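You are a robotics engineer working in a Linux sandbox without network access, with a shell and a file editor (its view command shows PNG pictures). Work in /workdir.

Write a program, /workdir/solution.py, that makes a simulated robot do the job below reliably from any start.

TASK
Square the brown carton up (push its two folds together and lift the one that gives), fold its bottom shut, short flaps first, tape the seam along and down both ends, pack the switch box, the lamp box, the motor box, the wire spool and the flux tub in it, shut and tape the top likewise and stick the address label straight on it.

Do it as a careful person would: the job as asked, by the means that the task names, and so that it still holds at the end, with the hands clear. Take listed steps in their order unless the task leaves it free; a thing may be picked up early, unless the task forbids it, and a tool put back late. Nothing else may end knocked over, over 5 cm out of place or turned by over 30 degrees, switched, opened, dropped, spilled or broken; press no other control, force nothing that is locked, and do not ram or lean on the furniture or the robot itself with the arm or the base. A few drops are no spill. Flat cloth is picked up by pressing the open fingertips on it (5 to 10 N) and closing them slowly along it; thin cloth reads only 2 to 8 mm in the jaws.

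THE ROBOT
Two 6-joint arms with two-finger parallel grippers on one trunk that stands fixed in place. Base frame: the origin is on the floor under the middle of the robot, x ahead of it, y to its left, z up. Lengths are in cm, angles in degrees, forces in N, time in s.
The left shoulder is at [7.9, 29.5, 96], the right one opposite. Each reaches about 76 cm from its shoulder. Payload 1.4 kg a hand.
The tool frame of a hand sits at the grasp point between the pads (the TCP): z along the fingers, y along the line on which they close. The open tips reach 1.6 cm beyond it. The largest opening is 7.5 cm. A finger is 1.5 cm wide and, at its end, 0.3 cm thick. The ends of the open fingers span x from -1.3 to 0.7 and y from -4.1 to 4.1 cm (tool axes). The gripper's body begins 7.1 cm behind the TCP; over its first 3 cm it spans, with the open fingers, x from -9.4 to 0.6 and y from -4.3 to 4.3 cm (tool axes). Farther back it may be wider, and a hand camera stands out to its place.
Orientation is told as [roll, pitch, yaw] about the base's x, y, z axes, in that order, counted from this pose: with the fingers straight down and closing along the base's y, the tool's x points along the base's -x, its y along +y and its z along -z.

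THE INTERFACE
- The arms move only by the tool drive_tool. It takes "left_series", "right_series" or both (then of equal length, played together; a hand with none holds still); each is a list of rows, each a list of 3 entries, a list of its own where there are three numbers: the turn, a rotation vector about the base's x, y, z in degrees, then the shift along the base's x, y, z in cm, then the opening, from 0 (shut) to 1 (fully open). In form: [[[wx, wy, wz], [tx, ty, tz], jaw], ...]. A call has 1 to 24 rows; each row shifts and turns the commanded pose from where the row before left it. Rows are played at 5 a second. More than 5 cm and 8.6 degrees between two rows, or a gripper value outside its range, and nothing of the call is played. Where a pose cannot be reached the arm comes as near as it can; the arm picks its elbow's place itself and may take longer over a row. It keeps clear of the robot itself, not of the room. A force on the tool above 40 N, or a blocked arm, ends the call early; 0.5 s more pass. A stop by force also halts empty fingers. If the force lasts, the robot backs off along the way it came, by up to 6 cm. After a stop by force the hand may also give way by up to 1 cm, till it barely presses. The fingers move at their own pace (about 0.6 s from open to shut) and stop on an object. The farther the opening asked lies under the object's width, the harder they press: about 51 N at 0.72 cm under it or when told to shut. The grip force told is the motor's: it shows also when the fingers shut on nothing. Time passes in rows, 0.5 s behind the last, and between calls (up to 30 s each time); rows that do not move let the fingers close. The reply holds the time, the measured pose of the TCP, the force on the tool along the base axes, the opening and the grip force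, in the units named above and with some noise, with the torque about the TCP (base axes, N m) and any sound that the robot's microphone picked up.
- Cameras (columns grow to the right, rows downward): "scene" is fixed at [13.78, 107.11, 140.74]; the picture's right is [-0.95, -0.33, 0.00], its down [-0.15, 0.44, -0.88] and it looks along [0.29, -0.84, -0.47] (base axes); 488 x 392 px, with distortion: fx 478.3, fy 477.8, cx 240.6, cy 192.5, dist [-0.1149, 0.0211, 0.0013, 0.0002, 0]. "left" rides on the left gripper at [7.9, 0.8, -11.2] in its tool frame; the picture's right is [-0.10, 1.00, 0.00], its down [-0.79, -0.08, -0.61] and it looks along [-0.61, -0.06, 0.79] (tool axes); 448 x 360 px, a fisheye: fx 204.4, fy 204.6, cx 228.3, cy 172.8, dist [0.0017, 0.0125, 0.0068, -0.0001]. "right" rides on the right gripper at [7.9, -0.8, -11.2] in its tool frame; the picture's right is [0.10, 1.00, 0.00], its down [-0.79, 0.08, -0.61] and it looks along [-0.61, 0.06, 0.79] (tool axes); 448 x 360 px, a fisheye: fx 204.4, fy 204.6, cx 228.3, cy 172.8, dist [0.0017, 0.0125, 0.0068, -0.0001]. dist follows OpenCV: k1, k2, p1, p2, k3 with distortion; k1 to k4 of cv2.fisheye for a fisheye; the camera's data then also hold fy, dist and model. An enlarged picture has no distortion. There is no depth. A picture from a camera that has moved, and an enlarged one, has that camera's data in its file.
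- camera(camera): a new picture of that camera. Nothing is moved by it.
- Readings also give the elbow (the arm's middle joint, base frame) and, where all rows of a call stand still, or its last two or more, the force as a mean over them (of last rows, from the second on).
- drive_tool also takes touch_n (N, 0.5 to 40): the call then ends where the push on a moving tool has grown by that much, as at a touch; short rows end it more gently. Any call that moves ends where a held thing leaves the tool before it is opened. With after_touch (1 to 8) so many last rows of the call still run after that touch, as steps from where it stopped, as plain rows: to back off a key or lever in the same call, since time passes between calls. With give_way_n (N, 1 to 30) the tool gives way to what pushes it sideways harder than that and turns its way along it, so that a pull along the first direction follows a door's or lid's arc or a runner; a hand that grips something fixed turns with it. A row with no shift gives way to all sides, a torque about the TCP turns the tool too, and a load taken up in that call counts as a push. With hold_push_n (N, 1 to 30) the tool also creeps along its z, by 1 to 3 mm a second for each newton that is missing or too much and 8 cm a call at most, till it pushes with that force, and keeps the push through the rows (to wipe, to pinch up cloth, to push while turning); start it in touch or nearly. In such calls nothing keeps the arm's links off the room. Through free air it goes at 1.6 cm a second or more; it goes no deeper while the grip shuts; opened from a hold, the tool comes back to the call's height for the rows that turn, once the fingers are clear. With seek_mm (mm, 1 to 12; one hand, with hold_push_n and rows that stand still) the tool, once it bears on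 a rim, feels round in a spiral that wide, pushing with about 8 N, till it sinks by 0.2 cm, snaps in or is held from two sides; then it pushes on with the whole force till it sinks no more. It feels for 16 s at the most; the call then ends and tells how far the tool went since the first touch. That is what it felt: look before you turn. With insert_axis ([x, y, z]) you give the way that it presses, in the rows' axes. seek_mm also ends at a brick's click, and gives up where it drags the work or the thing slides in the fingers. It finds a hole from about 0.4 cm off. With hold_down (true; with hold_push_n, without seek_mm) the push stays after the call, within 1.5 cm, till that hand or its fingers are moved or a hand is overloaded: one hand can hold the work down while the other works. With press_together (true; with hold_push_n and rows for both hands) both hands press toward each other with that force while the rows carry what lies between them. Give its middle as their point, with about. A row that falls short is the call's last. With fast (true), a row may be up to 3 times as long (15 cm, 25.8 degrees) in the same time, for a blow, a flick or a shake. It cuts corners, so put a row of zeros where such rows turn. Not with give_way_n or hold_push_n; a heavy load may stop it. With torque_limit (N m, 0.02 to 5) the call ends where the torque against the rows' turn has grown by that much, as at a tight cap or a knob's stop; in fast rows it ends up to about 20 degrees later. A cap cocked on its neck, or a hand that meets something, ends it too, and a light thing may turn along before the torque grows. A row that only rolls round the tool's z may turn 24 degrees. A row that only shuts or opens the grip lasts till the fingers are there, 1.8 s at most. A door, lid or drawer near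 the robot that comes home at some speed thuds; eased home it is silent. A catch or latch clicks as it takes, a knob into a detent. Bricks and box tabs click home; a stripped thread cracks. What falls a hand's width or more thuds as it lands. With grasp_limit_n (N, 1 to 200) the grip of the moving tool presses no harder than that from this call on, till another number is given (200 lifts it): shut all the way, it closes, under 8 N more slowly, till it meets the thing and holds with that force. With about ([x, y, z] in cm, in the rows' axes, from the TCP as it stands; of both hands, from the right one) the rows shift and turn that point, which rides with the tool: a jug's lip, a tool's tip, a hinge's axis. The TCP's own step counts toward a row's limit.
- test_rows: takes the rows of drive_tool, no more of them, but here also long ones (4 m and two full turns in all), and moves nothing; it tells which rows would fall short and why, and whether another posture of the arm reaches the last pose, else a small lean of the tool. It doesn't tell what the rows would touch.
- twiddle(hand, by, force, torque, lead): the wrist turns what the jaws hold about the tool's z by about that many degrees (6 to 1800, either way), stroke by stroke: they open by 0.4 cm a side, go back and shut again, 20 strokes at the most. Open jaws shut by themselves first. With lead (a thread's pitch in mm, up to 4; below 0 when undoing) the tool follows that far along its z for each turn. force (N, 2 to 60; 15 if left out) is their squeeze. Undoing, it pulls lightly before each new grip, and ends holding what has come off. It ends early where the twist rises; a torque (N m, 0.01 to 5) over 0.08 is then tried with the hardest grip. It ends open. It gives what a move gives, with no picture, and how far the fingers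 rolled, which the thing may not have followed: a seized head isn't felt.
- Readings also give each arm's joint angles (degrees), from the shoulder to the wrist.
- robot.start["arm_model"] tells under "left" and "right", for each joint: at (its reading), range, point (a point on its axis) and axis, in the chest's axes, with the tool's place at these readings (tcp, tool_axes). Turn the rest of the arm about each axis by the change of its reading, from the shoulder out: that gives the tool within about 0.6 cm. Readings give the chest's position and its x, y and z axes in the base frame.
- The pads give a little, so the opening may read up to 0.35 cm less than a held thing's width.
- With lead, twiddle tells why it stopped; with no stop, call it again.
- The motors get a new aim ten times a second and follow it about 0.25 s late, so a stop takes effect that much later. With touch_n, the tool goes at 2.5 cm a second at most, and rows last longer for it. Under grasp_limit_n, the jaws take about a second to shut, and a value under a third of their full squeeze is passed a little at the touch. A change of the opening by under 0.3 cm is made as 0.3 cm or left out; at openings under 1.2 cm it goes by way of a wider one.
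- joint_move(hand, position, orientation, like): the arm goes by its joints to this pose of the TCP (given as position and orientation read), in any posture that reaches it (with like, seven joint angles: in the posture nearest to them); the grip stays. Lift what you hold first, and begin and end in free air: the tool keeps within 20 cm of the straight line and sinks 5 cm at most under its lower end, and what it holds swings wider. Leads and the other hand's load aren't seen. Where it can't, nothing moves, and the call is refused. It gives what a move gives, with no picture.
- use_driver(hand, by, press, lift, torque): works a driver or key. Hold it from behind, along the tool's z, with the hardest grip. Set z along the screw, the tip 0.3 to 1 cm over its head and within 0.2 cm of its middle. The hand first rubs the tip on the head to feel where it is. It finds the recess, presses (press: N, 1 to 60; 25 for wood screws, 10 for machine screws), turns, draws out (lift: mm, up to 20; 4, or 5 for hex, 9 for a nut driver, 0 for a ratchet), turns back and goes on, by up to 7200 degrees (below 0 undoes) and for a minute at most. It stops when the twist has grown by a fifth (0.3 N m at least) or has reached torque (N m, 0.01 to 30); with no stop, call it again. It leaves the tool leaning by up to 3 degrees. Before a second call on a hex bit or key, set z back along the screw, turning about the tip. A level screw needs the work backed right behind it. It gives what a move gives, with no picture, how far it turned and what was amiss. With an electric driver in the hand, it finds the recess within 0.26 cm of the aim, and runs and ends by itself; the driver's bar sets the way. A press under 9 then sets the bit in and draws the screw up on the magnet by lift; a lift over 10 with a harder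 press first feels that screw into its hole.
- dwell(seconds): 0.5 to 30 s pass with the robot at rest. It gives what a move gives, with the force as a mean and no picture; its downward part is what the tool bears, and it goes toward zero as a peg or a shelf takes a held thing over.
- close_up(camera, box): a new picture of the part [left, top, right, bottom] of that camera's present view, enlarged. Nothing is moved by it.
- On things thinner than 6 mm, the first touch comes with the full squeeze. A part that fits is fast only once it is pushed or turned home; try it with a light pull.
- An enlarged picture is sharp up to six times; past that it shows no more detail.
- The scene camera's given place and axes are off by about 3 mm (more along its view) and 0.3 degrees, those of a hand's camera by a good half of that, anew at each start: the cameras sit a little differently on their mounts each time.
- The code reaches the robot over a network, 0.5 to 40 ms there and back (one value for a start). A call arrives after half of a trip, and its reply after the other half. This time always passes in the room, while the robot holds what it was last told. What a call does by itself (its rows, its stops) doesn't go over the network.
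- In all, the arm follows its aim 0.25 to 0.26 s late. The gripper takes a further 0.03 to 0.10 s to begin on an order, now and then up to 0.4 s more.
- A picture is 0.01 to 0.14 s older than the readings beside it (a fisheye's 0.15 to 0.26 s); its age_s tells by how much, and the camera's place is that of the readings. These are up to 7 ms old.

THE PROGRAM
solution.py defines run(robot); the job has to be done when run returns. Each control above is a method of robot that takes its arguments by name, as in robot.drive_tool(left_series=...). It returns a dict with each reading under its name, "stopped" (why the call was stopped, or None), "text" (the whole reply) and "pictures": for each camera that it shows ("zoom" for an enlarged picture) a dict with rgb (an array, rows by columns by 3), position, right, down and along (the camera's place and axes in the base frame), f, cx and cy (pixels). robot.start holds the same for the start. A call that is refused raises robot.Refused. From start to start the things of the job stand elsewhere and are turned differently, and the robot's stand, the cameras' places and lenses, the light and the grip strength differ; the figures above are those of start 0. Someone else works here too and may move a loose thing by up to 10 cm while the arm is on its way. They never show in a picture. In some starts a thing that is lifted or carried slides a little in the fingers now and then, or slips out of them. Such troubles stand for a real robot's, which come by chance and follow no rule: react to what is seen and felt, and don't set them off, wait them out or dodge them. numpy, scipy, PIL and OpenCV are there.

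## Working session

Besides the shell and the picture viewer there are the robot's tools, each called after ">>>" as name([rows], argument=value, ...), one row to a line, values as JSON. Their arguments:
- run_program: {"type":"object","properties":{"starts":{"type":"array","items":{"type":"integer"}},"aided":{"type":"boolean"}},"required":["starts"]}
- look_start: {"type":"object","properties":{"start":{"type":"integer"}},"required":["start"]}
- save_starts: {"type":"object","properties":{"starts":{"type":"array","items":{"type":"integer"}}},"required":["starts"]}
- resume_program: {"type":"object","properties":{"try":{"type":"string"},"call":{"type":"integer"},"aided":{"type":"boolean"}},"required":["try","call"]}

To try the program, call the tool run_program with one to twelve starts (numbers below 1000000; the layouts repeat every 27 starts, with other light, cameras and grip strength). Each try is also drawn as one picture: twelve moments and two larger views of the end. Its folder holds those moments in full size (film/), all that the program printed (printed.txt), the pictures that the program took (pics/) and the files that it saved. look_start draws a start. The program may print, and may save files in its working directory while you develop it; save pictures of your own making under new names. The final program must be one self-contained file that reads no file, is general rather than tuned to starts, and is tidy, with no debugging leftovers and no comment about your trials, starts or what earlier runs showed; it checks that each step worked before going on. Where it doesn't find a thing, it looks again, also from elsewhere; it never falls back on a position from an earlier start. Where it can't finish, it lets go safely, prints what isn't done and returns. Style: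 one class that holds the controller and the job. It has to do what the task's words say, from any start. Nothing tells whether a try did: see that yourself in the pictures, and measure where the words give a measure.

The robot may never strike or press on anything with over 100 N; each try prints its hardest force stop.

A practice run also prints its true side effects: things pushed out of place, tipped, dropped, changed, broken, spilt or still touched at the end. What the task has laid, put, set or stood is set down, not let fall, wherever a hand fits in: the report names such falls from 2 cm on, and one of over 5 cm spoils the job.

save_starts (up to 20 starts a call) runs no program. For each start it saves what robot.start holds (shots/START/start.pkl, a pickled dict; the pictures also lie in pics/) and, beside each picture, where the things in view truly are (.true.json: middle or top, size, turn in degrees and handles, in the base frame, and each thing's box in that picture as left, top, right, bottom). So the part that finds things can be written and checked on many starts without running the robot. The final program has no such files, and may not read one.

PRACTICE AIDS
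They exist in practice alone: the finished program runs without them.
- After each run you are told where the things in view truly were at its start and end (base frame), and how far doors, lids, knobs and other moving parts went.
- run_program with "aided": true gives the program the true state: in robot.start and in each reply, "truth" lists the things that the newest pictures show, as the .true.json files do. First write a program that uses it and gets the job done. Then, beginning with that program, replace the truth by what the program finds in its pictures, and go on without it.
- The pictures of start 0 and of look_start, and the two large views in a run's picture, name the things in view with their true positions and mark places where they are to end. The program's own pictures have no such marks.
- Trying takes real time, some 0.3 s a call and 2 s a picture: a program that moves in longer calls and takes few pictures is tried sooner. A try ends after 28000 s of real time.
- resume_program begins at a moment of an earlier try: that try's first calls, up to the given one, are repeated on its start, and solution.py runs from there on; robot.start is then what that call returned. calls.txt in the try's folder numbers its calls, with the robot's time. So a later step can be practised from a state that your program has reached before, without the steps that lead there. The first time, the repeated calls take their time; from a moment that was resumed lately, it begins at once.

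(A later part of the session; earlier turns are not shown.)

```bash
cd /workdir; ls; wc -l src/*.py devrun.py; cat src/g_job.py
```

```text
D.pkl
E_base.pkl
E_nobase.pkl
E_ref.pkl
E_ref0.pkl
dev
ed.py
fake.py
found0.pkl
found1.pkl
gun1.pkl
lay.py
lock
m.png
mont.py
o1
o2
pics
runs
shots
solution.py
src
start0
state
t.py
t10.py
t11.py
t12.py
t13.py
t14.py
t15.py
t16.py
t17.py
t18.py
t19.py
t2.py
t20.py
t21.py
t22.py
t9.py
views.pkl
views2.pkl
  238 src/a_geo.py
  156 src/b_cam.py
  120 src/c_fit.py
  115 src/d_things.py
   94 src/devrun.py
   40 src/e_carton.py
   83 src/f_plan.py
  755 src/g_job.py
   29 src/lib.py
 1630 total


# ---------------------------------------------------------------- the job's measures

REST = np.array([-25, -5, 105, 66, 88, -15.])
SURVEY = np.array([[-47, 0, 102, 69, 87, -17], [2, 15, 112, 61, 135, 74], [44, 29, 94, 17, 131, 68], [43, -1, 133, 4, 99, 54], [34, 48, 55, 53, 84, 22],
                   [28, 21, 70, 64, 81, 2], [59, 38, 74, 52, 122, -19], [-11, 26, 79, 75, 90, -101], [24, 35, 81, 69, 34, -73], [-21, 24, 91, 69, 53, -77],
                   [-34, -11, 139, 24, 47, -52], [-29, -51, 151, 25, 83, -35], [17, 28, 88, 64, 115, 13], [20, 39, 65, 78, 83, 25], [-16, 18, 74, 77, 87, -16]], float)
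NO_LOAD = np.zeros((0, 4))
WORK_YAW = -35

# The tape gun's frame lies in its middle plane, x along the handle to the head.
GUN_MIDDLE = pose([0, 0, 2.9])
GUN_WEIGHT = 4.5
ROLLER = np.array([14.1, -5, 0])
GUN_BALLS = np.array([(x, -1.7, 0, 1.8) for x in range(-14, 0, 3)] + [(*p[:3], 3.3) for p in circle(3.6, 1, 0, 2.4, 6)]
                     + [(x, y, z, 1.4) for x, y in ((14.1, -5), (12.5, -3.3), (10, -3.5)) for z in (-1.6, 1.4)])
CARRYING_GRASP = pose([-7.5, -1.72, -.5], zy(spin(1, 80) @ X, Y))
TAPING_GRASP = pose([-6, -1.72, -.5], zy(spin(1, 85) @ X, -Y))

# The roller's way in the rim's frame: x, z, the handle's lean, the push along x and along z.
TAPE_START = [(12.6, -5.3, -20, 0, 0), (12.05, -5.3, -20, -6, 0), (12.05, -3, -20, -6, 0), (12.05, -.5, -20, -3, 0), (12.05, 2, -20, -2, 0), (9.2, 2, -20, 0, 0)]
TAPE_FIRST_HALF = [(9.2, 1.3, -20, 0, -3), (9.2, 1.3, -20, 0, -7), (6.5, 1.3, -20, 0, -7), (4, 1.3, -20, 0, -7), (.5, 1.3, -20, 0, -7)]
TAPE_SECOND_HALF = [(-2, 1.3, -5, 0, -7), (-5, 1.3, 15, 0, -7), (-8, 1.3, 30, 0, -7), (-10.2, 1.3, 45, 0, -6), (-11.2, 1.3, 48, 0, -2), (-13, 1, 50, 0, 0),
                    (-13, -1, 52, 0, 0), (-12.1, -1, 52, 5, 0), (-12.1, -3, 52, 5, 0), (-12.1, -5.6, 52, 5, 0)]

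# How the hands stand, in the rim's frame, while the short flaps are at these angles, and for other work on the flaps.
SHORT_ANGLES = [20, 115, 160]
SHORT_STANCES = {'left': [zx([.73, .08, -.67], [-.68, 0, -.74]), zx([.63, -.02, -.77], [-.77, 0, -.63]), zx([.12, -.18, -.98], [-.99, .1, -.14])],
                 'right': [zx([-.17, .62, -.77], [.08, -.8, -.6]), zx([-.45, .45, -.77], [.1, -.86, -.5]), zx([-.05, .28, -.95], [.83, -.5, -.2])]}
LONG_STANCES = {'left': zx([.6, -.45, -.62], [-.7, -.1, -.6]), 'right': zx([.2, .7, -.7], [-.3, -.6, -.7])}
SPREAD_STANCES = {'left': zx([.02, .24, -.97], [.17, -.96, -.24]), 'right': zx([.17, .56, -.81], [-.29, -.76, -.59])}
TIP_STANCES = {'left': zy(spin(2, -60) @ spin(1, 26) @ X, -Z), 'right': zy(spin(2, 70) @ spin(1, 42) @ X, Z) @ spin(2, -30)}
END_HOLD = spin(1, -35) @ DOWN
SIDE_HOLD = zx([.22, -.6, -.77], [.26, -.72, .64])

# For each thing in the order of packing: its place on the carton's floor, and how the hand should lean to put it there.
SLOTS = {'flux tub': (.6, 2.7, 8), 'wire spool': (-4.2, -2.8, 0), 'switch box': (-5.6, 2.9, -3), 'motor box': (2.8, -2.8, 20), 'lamp box': (6.4, 2.8, 33)}
PINCH_DEPTH = 1.6


def gun_on_carton(S, x, z, lean):
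    """The gun's pose with its roller at x, z over the seam."""
    axes = spin(1, -lean) @ np.column_stack([-Z, X, -Y])
    return S @ pose([x, 0, z] - axes @ ROLLER, axes)


def label_grasp(slant, pitch, twist, back=0):
    """The tool's pose on the label's free end, in the frame of the label's feeder."""
    axes = spin(1, pitch) @ spin(0, twist) @ zy(spin(2, slant) @ X, -Z)
    return tip_pose([-4.5, 0, 7.5] + 1.5 * spin(1, pitch)[:, 0], axes, TIP + Z * back)


def load_balls(T, balls):
    return np.c_[app(T, balls[:, :3]), balls[:, 3]]


def area_round(T, reach):
    return T[0, 3] - reach, T[0, 3] + reach, T[1, 3] - reach, T[1, 3] + reach


class Packer:
    """Drives the two arms and does the job."""

    def __init__(self, robot):
        self.robot, self.now = robot, dict(robot.start)
        self.aim = {hand: self.read(hand) for hand in HANDS}
        self.jaw = dict.fromkeys(HANDS, 0.0)
        self.load = dict.fromkeys(HANDS, NO_LOAD)
        self.error = dict.fromkeys(HANDS, 0 * ERROR_SIZES)
        self.gain = dict.fromkeys(HANDS, 1.0)
        self.mount, self.places, self.fixed = {}, {}, []
        self.box = self.grasp = self.spot = self.flat_spot = self.gun_home = self.gun_spot = self.edge = None

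    # ------------------------------------------------------------ readings

    def call(self, control, **arguments):
        reply = getattr(self.robot, control)(**arguments)
        self.now.update(reply)
        return reply

    def read(self, hand):
        return pose(self.now[hand + '_position'], rpy(*self.now[hand + '_orientation']))

    def tool(self, hand):
        return true_tool(hand, joints(hand, self.read(hand))[0], self.error[hand])

    def tip(self, hand, tip=TIP):
        return app(self.tool(hand), tip)

    def width(self, hand):
        return self.now[hand + '_width']

    def posture(self, hand):
        return joints(hand, self.tool(hand))[0]

    def reach(self, hand, T):
        """Joint angles for true poses, and how far the motors then are from their limits."""
        Q, margin = joints(hand, T)
        motors = Q - joint_error(hand, Q, self.error[hand])
        return Q, np.minimum(margin + 2, np.minimum(motors - LIMITS[:, 0], LIMITS[:, 1] - motors).min(-1))

    def balls(self, hand, width=None):
        return np.vstack([hand_balls(hand, self.width(hand) if width is None else width), self.load[hand]])

    def arm(self, hand):
        return arm_balls(hand, self.posture(hand), self.balls(hand))

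    def things(self, *but):
        return [box for name, T in self.places.items() if name not in but for box in placed_blocks(T, THINGS[name].blocks)]

    def room(self, *but):
        return BODY + [BENCH] + self.fixed + self.things(*but) + (plates(self.box) if self.box and 'carton' not in but else [])

    # ------------------------------------------------------------ moving

    def play(self, goals, step, rest=0, shortfalls=4, **options):
        """Moves the hands in step through these poses, given as the arms read them."""
        track, owner = {hand: [self.aim[hand]] for hand in goals}, []
        for k in range(max(map(len, goals.values()))):
            legs = {hand: (track[hand][-1], way[min(k, len(way) - 1)]) for hand, way in goals.items()}
            size = max(max(norm(B[:3, 3] - A[:3, 3]) / step, norm(rvec(B @ inv(A))) / min(8, 3 + 1.5 * step)) for A, B in legs.values())
            n = int(size) + 1
            owner += [k] * n
            for hand, (A, B) in legs.items():
                track[hand] += [blend(A, B, (i + 1) / n) for i in range(n)]
        owner += owner[-1:] * rest
        for first in range(0, len(owner), 24):
            part = {hand: (way + way[-1:] * rest)[first:first + 25] for hand, way in track.items()}
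            rows = {hand + '_series': [[rvec(B @ inv(A)).tolist(), (B - A)[:3, 3].tolist(), float(self.jaw[hand])] for A, B in zip(way, way[1:])]
                    for hand, way in part.items()}
            reply = self.call('drive_tool', **rows, **options)
            short = {hand: int(row) for hand, row in re.findall(r'(left|right) hand out of reach.*?row (\d+)', reply['text'])}
            row = min(short.values(), default=24)
            for hand, way in part.items():
                self.aim[hand] = self.read(hand) if hand in short or reply['stopped'] and not short else way[min(row, len(way) - 1)]
            if short and shortfalls:
                done = owner[first + row - 1] + 1
                if done <= owner[-1]:
                    self.play({hand: way[min(done, len(way) - 1):] for hand, way in goals.items()}, step, rest, shortfalls - 1, **options)
                return
            if short or reply['stopped']:
                raise RuntimeError('an arm was stopped: %s' % (reply['stopped'] or 'out of reach'))

    def drive(self, ways, step=3.0, rest=0):
        """Moves the hands in step through these true poses."""
        self.play({hand: [reading_for(hand, T, self.error[hand]) for T in np.reshape(way, (-1, 4, 4))] for hand, way in ways.items()}, step, rest)

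    def nudge(self, hand, shift, step=2.0):
        self.drive({hand: shifted(self.tool(hand), shift)}, step)

    def grip(self, hand, jaw, **options):
        self.jaw[hand] = jaw
        self.play({hand: [self.aim[hand]]}, 1, 3, **options)

    def arrive(self, hand, T, step=1.5):
        """Moves straight to T and takes up what the soft joints lack."""
        self.drive({hand: T}, step)
        for _ in range(2):
            off, twist = (T - self.tool(hand))[:3, 3], rvec(T @ inv(self.tool(hand)))
            if norm(off) < .2 and norm(twist) < 1:
                break
            A = self.aim[hand]
            self.play({hand: [pose(A[:3, 3] + np.clip(off, -1, 1), rmat(np.clip(twist, -4, 4)) @ A[:3, :3])]}, step)

    def swing(self, hand, way, aim=lambda T: T, step=4.5):
        """Moves through these joint angles."""
        poses = [tool_at(hand, q) for a, b in zip(way, way[1:]) for q in between(a, b, 1)]
        kept = poses[:1]
        for T, after in zip(poses[1:], poses[2:]):
            if norm((after - kept[-1])[:3, 3]) > .95 * step or norm(rvec(after @ inv(kept[-1]))) > 7.5:
                kept.append(T)
        self.play({hand: [aim(T) for T in kept + poses[-1:]]}, step, 1)

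    def travel(self, hand, T, jaw=None):
        """Moves to T round whatever is in the way."""
        if jaw is not None:
            self.jaw[hand] = jaw
        balls, boxes, other = self.balls(hand, max(self.width(hand), 7.5 * self.jaw[hand])), self.room(), self.arm(OTHER[hand])
        goal, margin = self.reach(hand, T)
        for room in (2.5, 1.2):
            way = margin > -3 and route(self.posture(hand), goal, lambda Q: clearance(hand, Q, balls, boxes, other), room)
            if way:
                return self.swing(hand, way, lambda T: reading_for(hand, self.bearing(hand, T), self.error[hand]), 3 if len(self.load[hand]) else 4.5)
        raise RuntimeError('no way is free for the %s hand' % hand)

    def retire(self, *hands):
        for hand in hands or HANDS:
            self.travel(hand, tool_at(hand, REST))

    def bearing(self, hand, T, push=0 * Z):
        """The aim for T that makes up for the weight of a held gun and for its roller's push."""
        if hand == 'left' or self.grasp is None:
            return T
        G = T @ inv(self.grasp)
        return loaded(hand, T, (Z * GUN_WEIGHT, G[:3, 3]), (push, app(G, ROLLER)))

    def lead(self, contact, stages, push, low, high):
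        """Leads both fingertips through contact(hand, stage), a tool pose and axes; where one trails, its push grows within bounds."""
        push, stages = dict.fromkeys(HANDS, np.array(push, float)), [np.broadcast_to(s, 2) for s in stages]
        for start, end in zip(stages, stages[1:]):
            ways = {hand: [contact(hand, s) for s in np.linspace(a, b, 4)[1:]] for hand, a, b in zip(HANDS, start, end)}
            self.drive({hand: [loaded(hand, T, (axes @ push[hand], app(T, TIP))) for T, axes in way] for hand, way in ways.items()}, 1)
            for hand, way in ways.items():
                T, axes = way[-1]
                push[hand] = np.clip(push[hand] + 1.6 * (app(T, TIP) - self.tip(hand)) @ axes, low, high)

    def upright_fingers(self, hand, points, width=0):
        """The steepest orientation in which the fingertips get to all these points with ease."""
        angles, axes = orientations(np.arange(-90, 91, 15), np.arange(-10, 46, 5), [-10, 0, 10])
        Q, margin = self.reach(hand, tip_pose(np.asarray(points)[:, None], axes))
        ease = np.minimum(margin.min(0), 14) / 3 - np.abs(angles) @ [.005, .05, .08]
        best = np.argsort(-ease)[:60]
        gap = clearance(hand, Q[:, best], self.balls(hand, width), BODY + self.fixed + self.things('flat carton')).min(0)
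        return axes[best[np.argmax(ease[best] + 2 * np.minimum(gap, 2))]]

    # ------------------------------------------------------------ seeing

    def see(self, hand):
        picture = self.call('camera', camera=hand)['pictures'][hand]
        view = make_view(picture, hand, self.read(hand), joints(hand, self.read(hand))[0])
        place_views([view], self.error)
        (own, radii), (other, others) = self.arm(hand), self.arm(OTHER[hand])
        view.free = free_pixels(view, np.vstack([own, other]), np.r_[radii, others + .7])
        view.rgb = (view.rgb * self.gain[hand]).astype(np.float32)
        self.mount[hand] = view.mount
        return view

    def look(self, hand, target, far, azimuths=range(-180, 180, 30), elevations=(55, 70, 85)):
        """A picture of the target from the best of these directions."""
        G = grid(azimuths, elevations, np.arange(-180, 180, 20))
        back = spin(2, G[:, 0]) @ spin(1, -G[:, 1])
        T = pose(target + far * back[..., 0], back @ spin(1, -90) @ spin(2, G[:, 2]) @ spin(0, -24)) @ inv(self.mount[hand])
        Q, margin = self.reach(hand, T)
        ease = np.minimum(margin, 15) / 4 - norm((Q - self.posture(hand)) * JOINT_LEVERS) / 25
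        best = np.argsort(-ease)[:150]
        gap = clearance(hand, Q[best], self.balls(hand), self.room(), self.arm(OTHER[hand]))
        self.travel(hand, T[best[np.argmax(ease[best] + 2 * np.minimum(gap, 3.5))]])
        return self.see(hand)

    def find(self, name, hand):
        """Looks for a thing round its last place, from several sides if need be."""
        last, views = self.places[name], []
        size = norm(THINGS[name].lines[:, :2]).max()
        for azimuths, far in ((range(-180, 180, 30), 22), (range(90, 180, 15), 26), (range(-180, -89, 15), 28)):
            views.append(self.look(hand, app(last, Z * THINGS[name].level), far + .6 * size, azimuths))
            T = locate(views, name, area_round(last, size + 14), last[2, 3])
            if T is not None:
                self.places[name] = T
                return T
        raise RuntimeError('the %s is not to be seen' % name)

    def still_there(self, name, hand):
        """Checks a thing's place from where the hand hovers; if it is gone, finds it anew."""
        last = self.places[name]
        T = locate([self.see(hand)], name, area_round(last, norm(THINGS[name].lines[:, :2]).max() + 3), last[2, 3])
        if T is not None and norm((T - last)[:2, 3]) < .8 and abs(wrap(yaw_of(T) - yaw_of(last), 180)) < 6 + 90 * (len(THINGS[name].yaws) == 1):
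            return True
        self.find(name, hand)
        return False
< truncated lines 314-551 >
            self.lead(contact, stages, -2 * Y, [-3, -7, -3], [3, 0, 3])
            self.lead(contact, [(120, 115), 60], 0 * Y, 0, 0)
            self.draw_back()
            self.box.numbers[4:6] = 90
            self.measure_carton()
        if self.box.numbers[4:6].min() < 70:
            raise RuntimeError('the short flaps do not stay shut')

    def fold_long_flaps(self):
        contact = self.on_flaps((F, N), lambda hand, angle: LONG_STANCES[hand], 6, .5, (-2, -1))
        for _ in range(3):
            start = self.box.numbers[[4 + F, 4 + N]]
            for hand, angle in zip(HANDS, start):
                self.travel(hand, contact(hand, angle, 2.5)[0], 0)
            self.lead(contact, [start] + [np.maximum(start, a) for a in (10, 22, 36, 50, 65, 80, 92, 98, 98) if a > start.min()], -2 * Y, [-3, -9, -3], [3, 0, 3])
            self.lead(contact, [96, 60, 30], 0 * Y, 0, 0)
            self.draw_back()
            self.box.numbers[6:] = 50
            self.measure_carton()
            if self.box.numbers[6:].min() > 40:
                return
        raise RuntimeError('the long flaps do not stay folded')

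    def spread_short_flaps(self):
        """Bends them outward to make room for the hand."""
        contact = self.on_flaps((L, R), lambda hand, angle: SPREAD_STANCES[hand], 6, -.5)
        for _ in range(3):
            start = self.box.numbers[4:6].copy()
            for hand, angle in zip(HANDS, start):
                self.travel(hand, contact(hand, angle, -2, 9.5)[0], 0)
            self.drive({hand: contact(hand, angle, -1.5)[0] for hand, angle in zip(HANDS, start)})
            self.lead(contact, [start] + [np.minimum(start, a) for a in (0, -10, -22, -36, -52, -68, -85)], 2 * Y, [-3, 0, -3], [3, 7, 3])
            self.drive({hand: [contact(hand, angle, out)[0] for angle, out in ((-60, -.5), (-35, -1), (-20, -2.5))] for hand in HANDS}, 1.5)
            self.drive({hand: shifted(self.tool(hand), 4 * Z) for hand in HANDS})
            self.box.numbers[4:6] = -40
            self.measure_carton()
            if self.box.numbers[4:6].max() < -25:
                return
        raise RuntimeError('the short flaps do not stay open')

    # ------------------------------------------------------------ taping

    def roll(self, S, way):
        """Rolls the gun through these stations, keeping it on the seam; returns where the roller has got to."""
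        drift = 0
        for x, z, lean, along, down in way:
            T = shifted(gun_on_carton(S, x, z, lean), drift * S[:3, 1]) @ self.grasp
            self.drive({'right': self.bearing('right', T, S[:3, :3] @ [along, 0, down])}, .8)
            roller = app(inv(S) @ self.tool('right') @ inv(self.grasp), ROLLER)
            drift = np.clip(drift - .7 * roller[1], -1, 1)
        return roller

    def press_down(self, T, force):
        self.drive({'left': loaded('left', T, (-Z * force, app(T, TIP)))}, 1)

    def tape(self):
        """Holds the long flaps shut with the left hand and rolls the tape up one end, along the seam and down the other."""
        self.take_gun(TAPING_GRASP)
        S = rim(self.box)
        self.travel('left', S @ tip_pose([-7.5, 0, 7.8], END_HOLD), .9)
        for z, jaw, force in ((4.3, .8, 0), (2.5, .65, 5), (1, .5, 10), (.2, .42, 13)):
            self.jaw['left'] = jaw
            self.press_down(S @ tip_pose([-7.5, 0, z], END_HOLD), force)
        self.box.numbers[4:] = 90
        self.travel('right', gun_on_carton(S, 14.5, -5, -20) @ self.grasp)
        if self.roll(S, TAPE_START)[0] > 10.6:
            self.roll(S, [(8, 2.4, -20, 0, 0), (8.5, 2, -20, 0, 0)])
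        self.roll(S, TAPE_FIRST_HALF)
        self.drive({'left': [S @ tip_pose([-8, 0, z], END_HOLD) for z in (0, 3)]}, 1)
        self.travel('left', S @ tip_pose([-1, 6.5, 3], SIDE_HOLD), 0)
        self.press_down(S @ tip_pose([-1, 5.7, .5], SIDE_HOLD), 14)
        self.roll(S, TAPE_SECOND_HALF)
        for lean in (44, 36, 28, 20):
            self.roll(S, [(-12.1, -5.6, lean, 5, 0)])
            if 'snap' in self.now['text']:
                break
        self.roll(S, [(-12.3, -5.6, lean, 0, 0), (-16.5, -5.6, lean, 0, 0)])
        self.drive({'left': [S @ tip_pose(p, SIDE_HOLD) for p in ([-1, 5.7, .5], [-1, 6.2, 3.5])]})
        self.retire('left')
        self.drive({'right': self.bearing('right', gun_on_carton(S, -18, 4, lean) @ self.grasp)}, 2)
        self.put_gun(self.gun_spot)
        self.measure_carton()
        if self.box.numbers[6:].min() < 80:
            raise RuntimeError('the tape does not hold the flaps')

    # ------------------------------------------------------------ turning the carton over

    def tip_over(self):
        """Tips the carton between two fingertips, and lets its taped end down on the far one."""
        G = flat(*self.box.numbers[:3])
        stances = {hand: G[:3, :3] @ TIP_STANCES[hand] for hand in HANDS}

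        def tilted(angle):
            return G @ pose([0, 7.85 - 17.2 * min(angle / 48, 1), 0], spin(0, -angle))

        def pin(hand, angle, gap, force):
            K = tilted(angle)
            out = K[:3, 1] * SIDE[hand]
            p = app(K, [0, 0, 13.3] if hand == 'left' else [0, -15.7, 16.7]) + out * (.3 + gap)
            return loaded(hand, tip_pose(p, stances[hand]), (-out * force, p))

        for hand in HANDS:
            self.travel(hand, pin(hand, 0, 2.5, 0), 0)
        self.drive({hand: [pin(hand, 0, 0, 0)] + [pin(hand, angle, 0, 4 * (angle < 50)) for angle in np.linspace(0, 54, 15)] for hand in HANDS}, 1)
        self.nudge('right', 4 * Z - 4 * G[:3, 1])
        way = []
        for angle in range(60, 91, 6):
            back = np.interp(angle, [54, 84, 90], [4.5, 2, -1.5])
            p = app(tilted(angle), OPEN_DEPTH * Z) + back * stances['left'][:, 2] - Z * (.8 + .25 * back)
            way.append(tip_pose(np.maximum(p, [-99, -99, TABLE + 1.6]), stances['left']))
        self.drive({'left': way}, .6)
        self.nudge('left', 2 * G[:3, 1] + 7 * Z)
        self.box = carton(*app(G, [0, .3, 0])[:2], self.box.numbers[2], depth=SHUT_DEPTH, lying=True)
        self.measure_carton(doubt=2.5)

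    # ------------------------------------------------------------ packing

    def inside(self):
        """The carton's walls and flaps as thick blocks that leave only its inside free."""
        return [box for wall, flap, half in zip(*hinges(self.box), HALF_WALL)
                for box in placed_blocks(wall, [block(-30, 30, -.18, 20, -20, 0)]) + placed_blocks(flap, [block(.5 - half, half - .5, -.18, 10, 0, FLAP)])]

    def plan_pick(self, name):
        """The tool's pose on a thing, the hand's pitch and the width between the fingers."""
        (length, breadth, height), T = SIZES[name], self.places[name]
        yaws = np.arange(-120, 121, 10) if length == breadth else yaw_of(T) + np.arange(0, 360, 90 if length < 6.3 else 180)
        angles, axes = orientations(yaws, np.arange(-10, 46, 5), np.arange(-20, 21, 5))
        widths = np.where(np.abs(wrap(angles[:, 0] - yaw_of(T), 180)) < 45, breadth, length)
        poses = tip_pose(app(T, Z * (height - PINCH_DEPTH)), axes)
        Q, margin = self.reach('left', np.array([poses, shifted(poses, 5 * Z)]))
        score = np.minimum(margin.min(0), 20) / 15 - 9 * (margin.min(0) < 3) - np.abs(angles[:, 1] - SLOTS[name][2]) / 15 - np.abs(angles[:, 2]) / 8 - (widths > breadth)
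        for width in set(widths):
            score[widths == width] += 4 * np.minimum(clearance('left', Q[0, widths == width], hand_balls('left', min(width + 2.2, 7.5)), self.room(name, 'tray')), .6)
        best = score.argmax()
        return poses[best], angles[best, 1], widths[best]

    def plan_place(self, name, pitch, width):
        """The tool's poses from over the carton down to a thing's place in it."""
        (length, breadth, height), S, walls, balls = SIZES[name], rim(self.box), self.inside(), hand_balls('left', width + .8)
        half = np.array([length + breadth - width, width, height]) / 2
        angles, axes = orientations(yaw_of(S) + np.arange(-30, 31, 10) * (1 if length == breadth else .33), pitch + np.arange(-15, 16, 5), np.arange(-8, 9, 4))
        held = axes @ rpy(0, -pitch, 0).T
        middle = app(S, [*SLOTS[name][:2], .75 - self.box.depth]) + Z * (np.abs(held[:, 2]) @ half)[:, None]
        tips = middle + held[:, :, 2] * (half[2] - PINCH_DEPTH)
        Q, margin = self.reach('left', tip_pose(tips, axes))
        score = np.minimum(margin, 15) / 10 + 3 * np.minimum(clearance('left', Q, balls, walls), 1.3)
        best = np.argmax(score - np.abs(angles - [yaw_of(S), pitch, 0]) @ [.05 * (length > breadth), .067, .067])
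        (yaw, pitch, roll), (x, y, z) = angles[best], app(inv(S), tips[best])
        way = [tip_pose(tips[best], axes[best])]
        for up in (3.5, 7, 11, 15, FLAP + 3.5 - z):
            G = grid(x + np.arange(-3, 4) * (up > 4), [y, y * .6 if up > 4 else y], pitch + np.arange(0, 11, 2.5))
            poses = tip_pose(app(S, np.c_[G[:, :2], np.full(len(G), z + up)]), rpy(roll, -G[:, 2], yaw))
            Q, margin = self.reach('left', poses)
            score = np.minimum(margin, 12) / 3 + 2 * np.minimum(clearance('left', Q, balls, walls), 2) - np.maximum(np.abs(G[:, 0]) - 6, 0)
            best = np.argmax(score - np.abs(G - [x, y, pitch]) @ [.15, .1, .03])
            x, y, pitch = G[best]
            way.append(poses[best])
        return way[::-1]

    def pack(self, name):
        self.retire('right')
        for _ in range(4):
            self.find(name, 'left')
            T, pitch, width = self.plan_pick(name)
            self.travel('left', shifted(T, 6 * Z), min((width + 2.2) / 7.5, 1))
            if not self.still_there(name, 'left'):
                continue
            self.arrive('left', T)
            self.grip('left', 0, grasp_limit_n=20)
            if abs(self.width('left') - width) < .7:
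                break
            self.grip('left', min((width + 2.2) / 7.5, 1))
            self.nudge('left', 6 * Z)
        else:
            raise RuntimeError('the %s cannot be grasped' % name)
        self.load['left'] = load_balls(inv(T) @ self.places.pop(name), np.array([[0, 0, SIZES[name][2] / 2, norm(SIZES[name]) / 2 - .8]]))
        self.nudge('left', 6 * Z, 1.5)
        way = self.plan_place(name, pitch, width)
        self.travel('left', way[0])
        self.see('left')
        self.drive({'left': way[1:-1] + [shifted(way[-1], Z)]}, 2)
        self.drive({'left': shifted(way[-1], .1 * Z)}, .5, 1)
        self.grip('left', (width + 1) / 7.5)
        self.load['left'] = NO_LOAD
        self.drive({'left': way[-2::-1]}, 2)
        self.see('left')

    # ------------------------------------------------------------ the label

    def take_label(self):
        """Peels the label off its feeder by its free end; returns the tool's pose in the frame of that end."""
        G = grid(np.arange(0, 41, 5), np.arange(10, 41, 5), np.arange(-10, 41, 10))
        for _ in range(3):
            K = self.find('label', 'right')
            Q, margin = self.reach('right', np.array([[K @ label_grasp(*g, back) for back in (0, 4)] for g in G]))
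            gap = clearance('right', Q, hand_balls('right', 2.6), self.room('label')).min(1)
            slant, pitch, twist = G[np.argmax(np.minimum(margin.min(1), 10) + 3 * np.minimum(gap, 1.5) - np.abs(G - [15, 15, 0]) @ [.05, .08, .08])]
            self.travel('right', K @ label_grasp(slant, pitch, twist, 4), .35)
            self.see('right')
            self.arrive('right', K @ label_grasp(slant, pitch, twist), 1)
            self.grip('right', 0, grasp_limit_n=200)
            T = self.tool('right')
            self.drive({'right': [shifted(T, K[:3, :3] @ shift) for shift in ([-.3, 0, 1], [-1, 0, 2.5], [-2, 0, 4.5], [-4, 0, 7.5])]}, .7)
            grasp = tip_pose(1.5 * X, zy(spin(2, slant + 3) @ X, -Z))
            self.load['right'] = load_balls(inv(grasp), np.array([(x, 0, -.1 * x, 2.8) for x in (3, 6.5)]))
            return grasp

    def stick_label(self):
        self.retire('left')
        grasp, S = self.take_label(), rim(self.box)

        def held(x, z, tilt):
            return S @ pose([x, -4.3, z], spin(1, tilt)) @ grasp

        self.travel('right', held(-3.5, 9, 30))
        self.look('left', app(held(-3.5, 9, 30) @ inv(grasp), 4.5 * X), 20)
        self.drive({'right': [held(*k) for k in ((-2.8, 6, 30), (-3.2, 5, 30), (-3.8, 3.5, 28), (-4.2, 2, 25), (-4.3, 1.1, 22))]}, .6, 1)
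        self.grip('right', .12)
        self.load['right'] = NO_LOAD
        self.drive({'right': [held(-7.3, 1.1, 22)]}, .5)
        self.nudge('right', 4 * Z)
        self.retire('left')
        points = app(S, [[x, -4.3, .3] for x in (3.6, 1.2, -1.2, -3.6)])
        axes = self.upright_fingers('right', points)
        self.travel('right', tip_pose(points[0] + 3 * Z, axes), .3)
        for p in points:
            T = tip_pose(p, axes)
            self.drive({'right': [shifted(T, Z), loaded('right', T, (-8 * Z, p))]}, 1, 2)
            self.drive({'right': shifted(T, 1.5 * Z)}, 1)
        self.nudge('right', 3 * Z)
        self.measure_carton()

    def make_room_for_gun(self):
        """Pushes the carton off the gun's place, if it stands on it."""
        G, far = flat(*self.box.numbers[:3]), np.arange(0, 18.)
        places, outside = shifted(G, far[:, None] * G[:3, 1]), [block(-10.85, 10.85, -7.85, 7.85, 0, 1)]
        home = placed_blocks(self.gun_home, THINGS['tape gun'].blocks + [block(-9, 3, -6.5, 3, 0, 6)])
        far = far[np.argmin(cramping(places, outside, home + self.things(), 2.5) + .05 * far)]
        if far:
            def pushing(s):
                return G @ tip_pose([0, s - 8.2, 3.5], zy([0, .75, -.66], -X))

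            self.travel('right', pushing(-2.5), 1)
            self.drive({'right': [pushing(far + .8), pushing(far - 3)]}, 1)
            self.box.numbers[:2] += far * G[:2, 1]
            self.measure_carton(doubt=1.5)

    # ------------------------------------------------------------ the whole job

    def steps(self):
        shutting = [('folding the short flaps of the %s', self.fold_short_flaps), ('folding the long flaps of the %s', self.fold_long_flaps), ('taping the %s', self.tape)]
        return ([('finding the things', self.survey), ('clearing the gun away', self.clear_gun_away), ('squaring the carton', self.square_up),
                 ('standing it bottom up', self.stand_up)] + [(text % 'bottom', step) for text, step in shutting]
                + [('tipping it over', self.tip_over), ('standing it upright', self.stand_up), ('opening its top', self.spread_short_flaps)]
                + [('packing the ' + name, lambda name=name: self.pack(name)) for name in SLOTS] + [(text % 'top', step) for text, step in shutting]
                + [('sticking the label on', self.stick_label), ('making room for the gun', self.make_room_for_gun), ('putting the gun back', self.put_gun_back),
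                   ('taking the hands away', self.retire)])wc: devrun.py: No such file or directory
```

```bash
cd /workdir; cat devrun.py; cat lib.py; ls runs/077_start1; cat runs/077_start1/log.txt | tail -60
```

```text
calls.txt
film
film.png
log.txt
pics
printed.txt
solution.py
state_01.pkl
state_02.pkl
views.pkl
#0 t0 == 0 finding the things real 0 cpu 0
#60 t82   spots [ 45.5   3.  -90. ] [ 43.   0. -35.] [ 35.5 -37.5  45. ] edge 28.0
#60 t82 == 1 clearing the gun away real 265 cpu 61
#62 t116   found tape gun [ 51.8 -17.9  11.7] off [ 0.2  0.2 -0.2] 0.7 1.34
#72 t136 == 2 squaring the carton real 340 cpu 64
#75 t142   found flat carton [ 52.1   7.9 -90.4] off [ 0.2 -0.1  0. ] 0.6 1.06
#86 t168   found flat carton [ 45.5   2.8 -91.8] off [-0.  -0.2  0.1] 0.2 1.06
#100 t191   ! play square_up/push_folds stopped in row 2 (left hand): the force on the tool passed its limit at 40 N (the readings are from after the stop); the commanded pose is now the measured one
#100 t191 FAILED squaring the carton  r=Packer.drive(s,ways,*a,**k)
  File "/workdir/src/g_job.py", line 147, in drive
    self.play({hand: [reading_for(hand, T, self.error[hand]) for T in np.reshape(way, (-1, 4, 4))] for hand, way in ways.items()}, step, rest)
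    ~~~~~~~~~^^^^^^^^^^^^^^^^^^^^^^^^^^^^^^^^^^^^^^^^^^^^^^^^^^^^^^^^^^^^^^^^^^^^^^^^^^^^^^^^^^^^^^^^^^^^^^^^^^^^^^^^^^^^^^^^^^^^^^^^^^^^^^^^^
  File "/workdir/src/g_job.py", line 143, in play
    raise RuntimeError('an arm was stopped: %s' % (reply['stopped'] or 'out of reach'))
RuntimeError: an arm was stopped: stopped in row 2 (left hand): the force on the tool passed its limit at 40 N (the readings are from after the stop); the commanded pose is now the measured one
cat: devrun.py: No such file or directory
cat: lib.py: No such file or directory
```

```bash
cd /workdir; sed -n 238,485p src/g_job.py
```

```text
        self.travel(hand, T[best[np.argmax(ease[best] + 2 * np.minimum(gap, 3.5))]])
        return self.see(hand)

    def find(self, name, hand):
        """Looks for a thing round its last place, from several sides if need be."""
        last, views = self.places[name], []
        size = norm(THINGS[name].lines[:, :2]).max()
        for azimuths, far in ((range(-180, 180, 30), 22), (range(90, 180, 15), 26), (range(-180, -89, 15), 28)):
            views.append(self.look(hand, app(last, Z * THINGS[name].level), far + .6 * size, azimuths))
            T = locate(views, name, area_round(last, size + 14), last[2, 3])
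            if T is not None:
                self.places[name] = T
                return T
        raise RuntimeError('the %s is not to be seen' % name)

    def still_there(self, name, hand):
        """Checks a thing's place from where the hand hovers; if it is gone, finds it anew."""
        last = self.places[name]
        T = locate([self.see(hand)], name, area_round(last, norm(THINGS[name].lines[:, :2]).max() + 3), last[2, 3])
        if T is not None and norm((T - last)[:2, 3]) < .8 and abs(wrap(yaw_of(T) - yaw_of(last), 180)) < 6 + 90 * (len(THINGS[name].yaws) == 1):
            return True
        self.find(name, hand)
        return False

    def carton_views(self, hands):
        middle = app(rim(self.box), -Z * (5.6 if self.box.lying else 1))
        return [self.look(hand, middle, 32, SIDE[hand] * np.arange(80, 171, 15), (35, 45, 55)) for hand in hands]

    def measure_carton(self, hands=HANDS, doubt=1.0):
        self.carton_views(hands)

    def survey(self):
        """Looks the bench over with both hands, learns the arms' errors from the pictures and finds the things."""
        views = []
        for hand in HANDS:
            self.swing(hand, [self.posture(hand), SURVEY[0]])
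        for hand in HANDS:
            for a, b in zip(SURVEY, SURVEY[1:]):
                self.swing(hand, [a, b])
                views.append(self.see(hand))
            self.swing(hand, [SURVEY[-1], SURVEY[0] if hand == 'left' else REST])
        self.error, matched = calibrate(views)
        if matched < 300:
            raise RuntimeError('the pictures of the bench do not agree')
        for hand in HANDS:
            own = [view for view in views if view.hand == hand]
            plan = plan_view(own, (35, 80, -60, 60), TABLE, 1)
            self.gain[hand] = WOOD / np.median(plan.rgb[plan.free > 0], 0)
            for view in own:
                view.rgb = (view.rgb * self.gain[hand]).astype(np.float32)
        self.edge, end = bench_edges(views)
        self.fixed = [block(-50, 150, end - 20, end, 0, 200)]
        areas = {'board': (50, 95, -45, 55), 'tray': (18, 80, 5, 70), 'flat carton': (15, 80, -35, 50), 'tape gun': (18, 78, -55, 10), 'label': (25, 80, -70, -10)}
        for name in [*areas, *SLOTS]:
            area, floor = (areas[name], TABLE) if name in areas else (area_round(self.places['tray'], 24), TABLE + .4)
            T = locate(views, name, area, floor)
            self.places[name] = flat(np.mean(area[:2]), np.mean(area[2:]), 0, floor) if T is None else T
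            if T is None:
                self.find(name, 'left' if self.places[name][1, 3] > 0 else 'right')
        beyond_tray = self.places['tray'][1, 3] + 19
        self.fixed.append(block(self.edge, 120, beyond_tray, 120, TABLE, TABLE + 9))
        self.gun_home = self.places['tape gun']
        self.share_out_bench()

    def share_out_bench(self):
        """Chooses where the carton is squared, where it then stands and where the gun lies in between."""
        boxes = self.fixed + self.things('flat carton', 'tape gun')
        flat_room, standing_room = [block(-18, 18, -13.1, 13.1, 0, 1), block(-20.5, 23, -6, 6, 0, 1)], [block(-11.5, 11.5, -10, 13, 0, 1), block(0, 20, -3, 3, 0, 1)]
        spots = []
        for blocks, best, yaw in ((flat_room, (45.5, 3), -90), (standing_room, (max(43, self.edge + 11.5), 0), WORK_YAW)):
            G = grid(span(best[0], 2, 1), span(best[1], 13, 1), [yaw])
            spots.append(G[np.argmin(cramping(flat(*G.T), blocks, boxes, 3) + np.abs(G[:, :2] - best) @ [.6, .3])])
        self.flat_spot, self.spot = spots
        way = slide_way(place_of(self.places['flat carton']), self.flat_spot, flat_room[:1], boxes)
        taken = [box for place in way[::4] for box in placed_blocks(flat(*place), flat_room[:1])]
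        taken += placed_blocks(flat(*self.flat_spot), flat_room) + placed_blocks(flat(*self.spot), [block(-15, 15, -13, 13, 0, 1)])
        T = flat(*grid(np.arange(self.edge, 60, 1.5), np.arange(-75, -15, 1.5), np.arange(-120, 61, 7.5)).T)
        Q, margin = self.reach('right', np.array([shifted(T @ GUN_MIDDLE @ grasp, Z * up) for up in (0, 7) for grasp in (CARRYING_GRASP, TAPING_GRASP)]))
        footing = app(T, [[-3, -3, 0], [-3, 3, 0], [11, -5, 0], [8, 4, 0]])[..., 0].min(-1) - self.edge
        fit_for = np.flatnonzero((margin.min(0) > 3) & (footing > 1))
        score = np.minimum(margin.min(0)[fit_for], 12) / 4 + np.minimum(footing[fit_for], 3) / 2
        score -= cramping(T[fit_for], THINGS['tape gun'].blocks, boxes + taken, 3)
        best = np.argsort(-score)[:200]
        gap = clearance('right', Q[:2, fit_for[best]], hand_balls('right', 6), BODY + boxes).min(0)
        self.gun_spot = T[fit_for[best[np.argmax(score[best] + np.minimum(gap, 3))]]]

    # ------------------------------------------------------------ the tape gun

    def take_gun(self, grasp):
        for _ in range(4):
            G = flat(*place_of(self.find('tape gun', 'right'))) @ GUN_MIDDLE
            self.travel('right', shifted(G @ grasp, 7 * Z), .8)
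            if not self.still_there('tape gun', 'right'):
                continue
            self.arrive('right', G @ grasp)
            self.grip('right', 0, grasp_limit_n=200)
            if 1.8 < self.width('right') < 3.6:
                self.grasp = inv(G) @ self.tool('right')
                self.load['right'] = load_balls(inv(self.grasp), GUN_BALLS)
                del self.places['tape gun']
                return self.drive({'right': self.bearing('right', shifted(G @ self.grasp, 5 * Z))}, 1.5)
            self.grip('right', .8)
            self.nudge('right', 7 * Z)
        raise RuntimeError('the tape gun cannot be grasped')

    def put_gun(self, place):
        T = flat(*place_of(place)) @ GUN_MIDDLE @ self.grasp
        self.travel('right', shifted(T, 5 * Z))
        self.drive({'right': [self.bearing('right', shifted(T, .7 * Z)), T]}, 1)
        self.grip('right', .8)
        self.grasp, self.load['right'], self.places['tape gun'] = None, NO_LOAD, place
        self.nudge('right', 7 * Z)

    def clear_gun_away(self):
        """Lays the gun out of the carton's way, turned so that the hand can take it from the other side for taping."""
        self.take_gun(CARRYING_GRASP)
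        self.put_gun(self.gun_spot)

    def put_gun_back(self):
        self.take_gun(CARRYING_GRASP)
        self.put_gun(self.gun_home)

    # ------------------------------------------------------------ opening the carton

    def slide_flat(self):
        """Draws the flat carton with two fingertips to where both folds can be reached."""
        for _ in range(6):
            self.retire('right')
            start = place_of(self.find('flat carton', 'left'))
            way = slide_way(start, self.flat_spot, THINGS['flat carton'].blocks, self.fixed + self.things('flat carton'))
            if (np.abs(way[0] - way[-1]) < [2, 1.2, 5]).all():
                return
            way = way[np.abs(way[:, 2] - way[0, 2]) < 55]
            T = flat(*way.T)
            middle = T[len(T) // 2]
            points = {hand: app(T, app(inv(middle), middle[:3, 3] + [-2, 9 * SIDE[hand], .7])) for hand in HANDS}
            axes = {hand: self.upright_fingers(hand, points[hand][::4]) for hand in HANDS}
            for hand in HANDS:
                self.travel(hand, tip_pose(points[hand][0] + 4 * Z, axes[hand]), 0)

            def contact(hand, s):
                return tip_pose([np.interp(s, range(len(way)), p) for p in points[hand].T], axes[hand]), np.eye(3)

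            count = int(max(norm(np.diff(p, axis=0)).sum() for p in points.values()) / 3) + 2
            self.lead(contact, [0, 0, *np.linspace(0, len(way) - 1, count)[1:], len(way) - 1], -7 * Z, [-6, -6, -7], [6, 6, -7])
            self.drive({hand: shifted(self.tool(hand), 5 * Z) for hand in HANDS})
            self.places['flat carton'] = T[-1]
        raise RuntimeError('the flat carton does not slide')

    def push_folds(self):
        """Pushes the two folds together, lifts the one that gives and bends it past square, since it springs back."""
        K = flat(*place_of(self.places['flat carton']))
        yaw, along = yaw_of(K) + 90, K[:3, 0]
        tips = {'left': TIP - .15 * Y, 'right': TIP + .9 * Y}
        fold_x = {'left': -18, 'right': 18}

        def stance(hand, angle):
            if hand == 'left':
                return rpy(-26 - .55 * np.clip(angle - 60, 0, 60), 0, yaw)
            return rpy(22 + .3 * min(angle, 90) - .3 * max(angle - 118, 0), -.15 * min(angle, 90), yaw)

        def beside(hand, out, z):
            return tip_pose(app(K, [fold_x[hand] - SIDE[hand] * out, 0, z]), stance(hand, 0), tips[hand])

        for hand, jaw in zip(HANDS, (0, .2)):
            self.travel(hand, beside(hand, 1.4, 4), jaw)
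        self.drive({hand: [beside(hand, 1.4, -.6), beside(hand, -.8, -.6)] for hand in HANDS}, .6, 1)
        found = {hand: self.tip(hand, tips[hand]) for hand in HANDS}
        if abs(norm(found['left'] - found['right']) - 36.3) > 1.2:
            self.drive({hand: [beside(hand, 1.4, .3), beside(hand, 1.4, 5)] for hand in HANDS})
            return False

        def folds(angle):
            slide, a = along * 9 * np.clip((angle - 25) / 70, 0, 1), np.radians(angle)
            return {'left': found['left'] + slide, 'right': found['right'] + slide + 15 * (Z * np.sin(a) - along * (1 - np.cos(a)))}

        def pressing(hand, angle, force):
            p = folds(angle)[hand]
            return loaded(hand, tip_pose(p, stance(hand, angle), tips[hand]), (force, p))

        for force, angle in ((8, 0), (20, 0), (20, 6), (20, 10), (18, 15), (15, 22), (12, 30), (9, 45), (7, 60), (6, 75), (5, 90), (4, 105), (5, 118)):
            push = force * unit(folds(angle)['left'] + .3 * Z - folds(angle)['right'])
            self.drive({'left': pressing('left', angle, -push * [1, 1, 0] - Z * (3 + .1 * force)), 'right': pressing('right', angle, push - 2 * Z * (angle == 0))}, .8)
            if angle < 70 and norm(self.tip('left') - self.tip('right')) < norm(folds(angle)['left'] - folds(angle)['right']) - 3.5:
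                self.drive({hand: shifted(self.tool(hand), 3 * Z - 4 * SIDE[hand] * along) for hand in HANDS})
                return False
        self.drive({'left': [tip_pose(self.tip('left') - out * along + up * Z, stance('left', angle))
                             for out, up, angle in ((5, 3, 110), (10, 8, 85), (12, 15, 65))]})
        self.drive({'right': [pressing('right', angle, -5 * Z) for angle in (128, 136, 142)]}, 1.2, 15)
        self.drive({'right': [pressing('right', angle, 0 * Z) for angle in (135, 120, 105, 95)]}, 1.2)
        self.nudge('right', 7 * along + 3 * Z)
        del self.places['flat carton']
        self.box = carton(*app(K, [.5, -5.6, 0])[:2], yaw_of(K), 5, lying=True)
        return True

    def square_up(self):
        for _ in range(3):
            self.slide_flat()
            if self.push_folds():
                return self.measure_carton(doubt=2)
        raise RuntimeError('the carton does not open')

    def stand_up(self):
        """Takes the lying carton by its upper flap and stands it on the working spot."""
        start, depth = rim(self.box), self.box.depth
        middle, yaw = app(start, -5.6 * Z), self.box.numbers[2]
        pinch = app(inv(start) @ hinges(self.box)[1][F], [0, 0, FLAP - 1.6]) + 5.6 * Z

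        def hold(s, slant, lift=0, back=0):
            tilt = 90 * (1 - s)
            z = TABLE + 7.85 * np.sin(np.radians(tilt)) + (depth - 5.6) * np.cos(np.radians(tilt)) + lift
            C = flat(*(middle[:2] + s * (self.spot[:2] - middle[:2])), yaw + s * (self.spot[2] - yaw), z) @ turn(0, tilt)
            axes = spin(0, -22 * (1 - s)) @ zy(spin(1, -slant) @ -Z, Y)
            return C @ pose(pinch - back * axes[:, 2], axes)

        slants = np.arange(15, 61, 5)
        Q, margin = self.reach('left', np.array([[hold(0, a, 0, 5)] + [hold(s, a, 2 * s) for s in (0, .3, .6, 1)] for a in slants]))
        gap = clearance('left', Q, hand_balls('left', 5), BODY + self.fixed + self.things()).min(1)
        slant = slants[np.argmax(np.minimum(margin.min(1), 15) + 3 * np.minimum(gap, 2) - np.abs(slants - 35) / 10)]
        self.retire('right')
        self.travel('left', hold(0, slant, 0, 5), .7)
        self.arrive('left', hold(0, slant))
        self.grip('left', 0, grasp_limit_n=200)
        self.drive({'left': [hold(s, slant, 2.5 * s) for s in np.linspace(0, 1, 13)[1:]]})
        self.drive({'left': hold(1, slant)}, .7, 1)
        self.grip('left', .5)
        self.drive({'left': hold(1, slant, 0, 5)})
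        self.box = carton(*self.spot, self.box.numbers[3], depth=depth)
        self.measure_carton()

    # ------------------------------------------------------------ flaps

    def on_flaps(self, flaps, stance, radius, out, along=(0, 0)):
        """The contact for lead(): each hand's fingertip on its flap, this far from the hinge and outside the card."""
        S = rim(self.box)

        def contact(hand, angle, out=out, radius=radius):
            k = HANDS.index(hand)
            axes = flap_axes(self.box, flaps[k], angle)
            return tip_pose(app(axes, [along[k], out, radius]), S[:3, :3] @ stance(hand, angle)), axes[:3, :3]
        return contact

    def draw_back(self, far=5):
        self.drive({hand: self.tool(hand) @ pose(-far * Z) for hand in HANDS})

    def fold_short_flaps(self):
        """Folds them in and presses one after the other down into the carton, so that they stay shut."""
        def stance(hand, angle):
```

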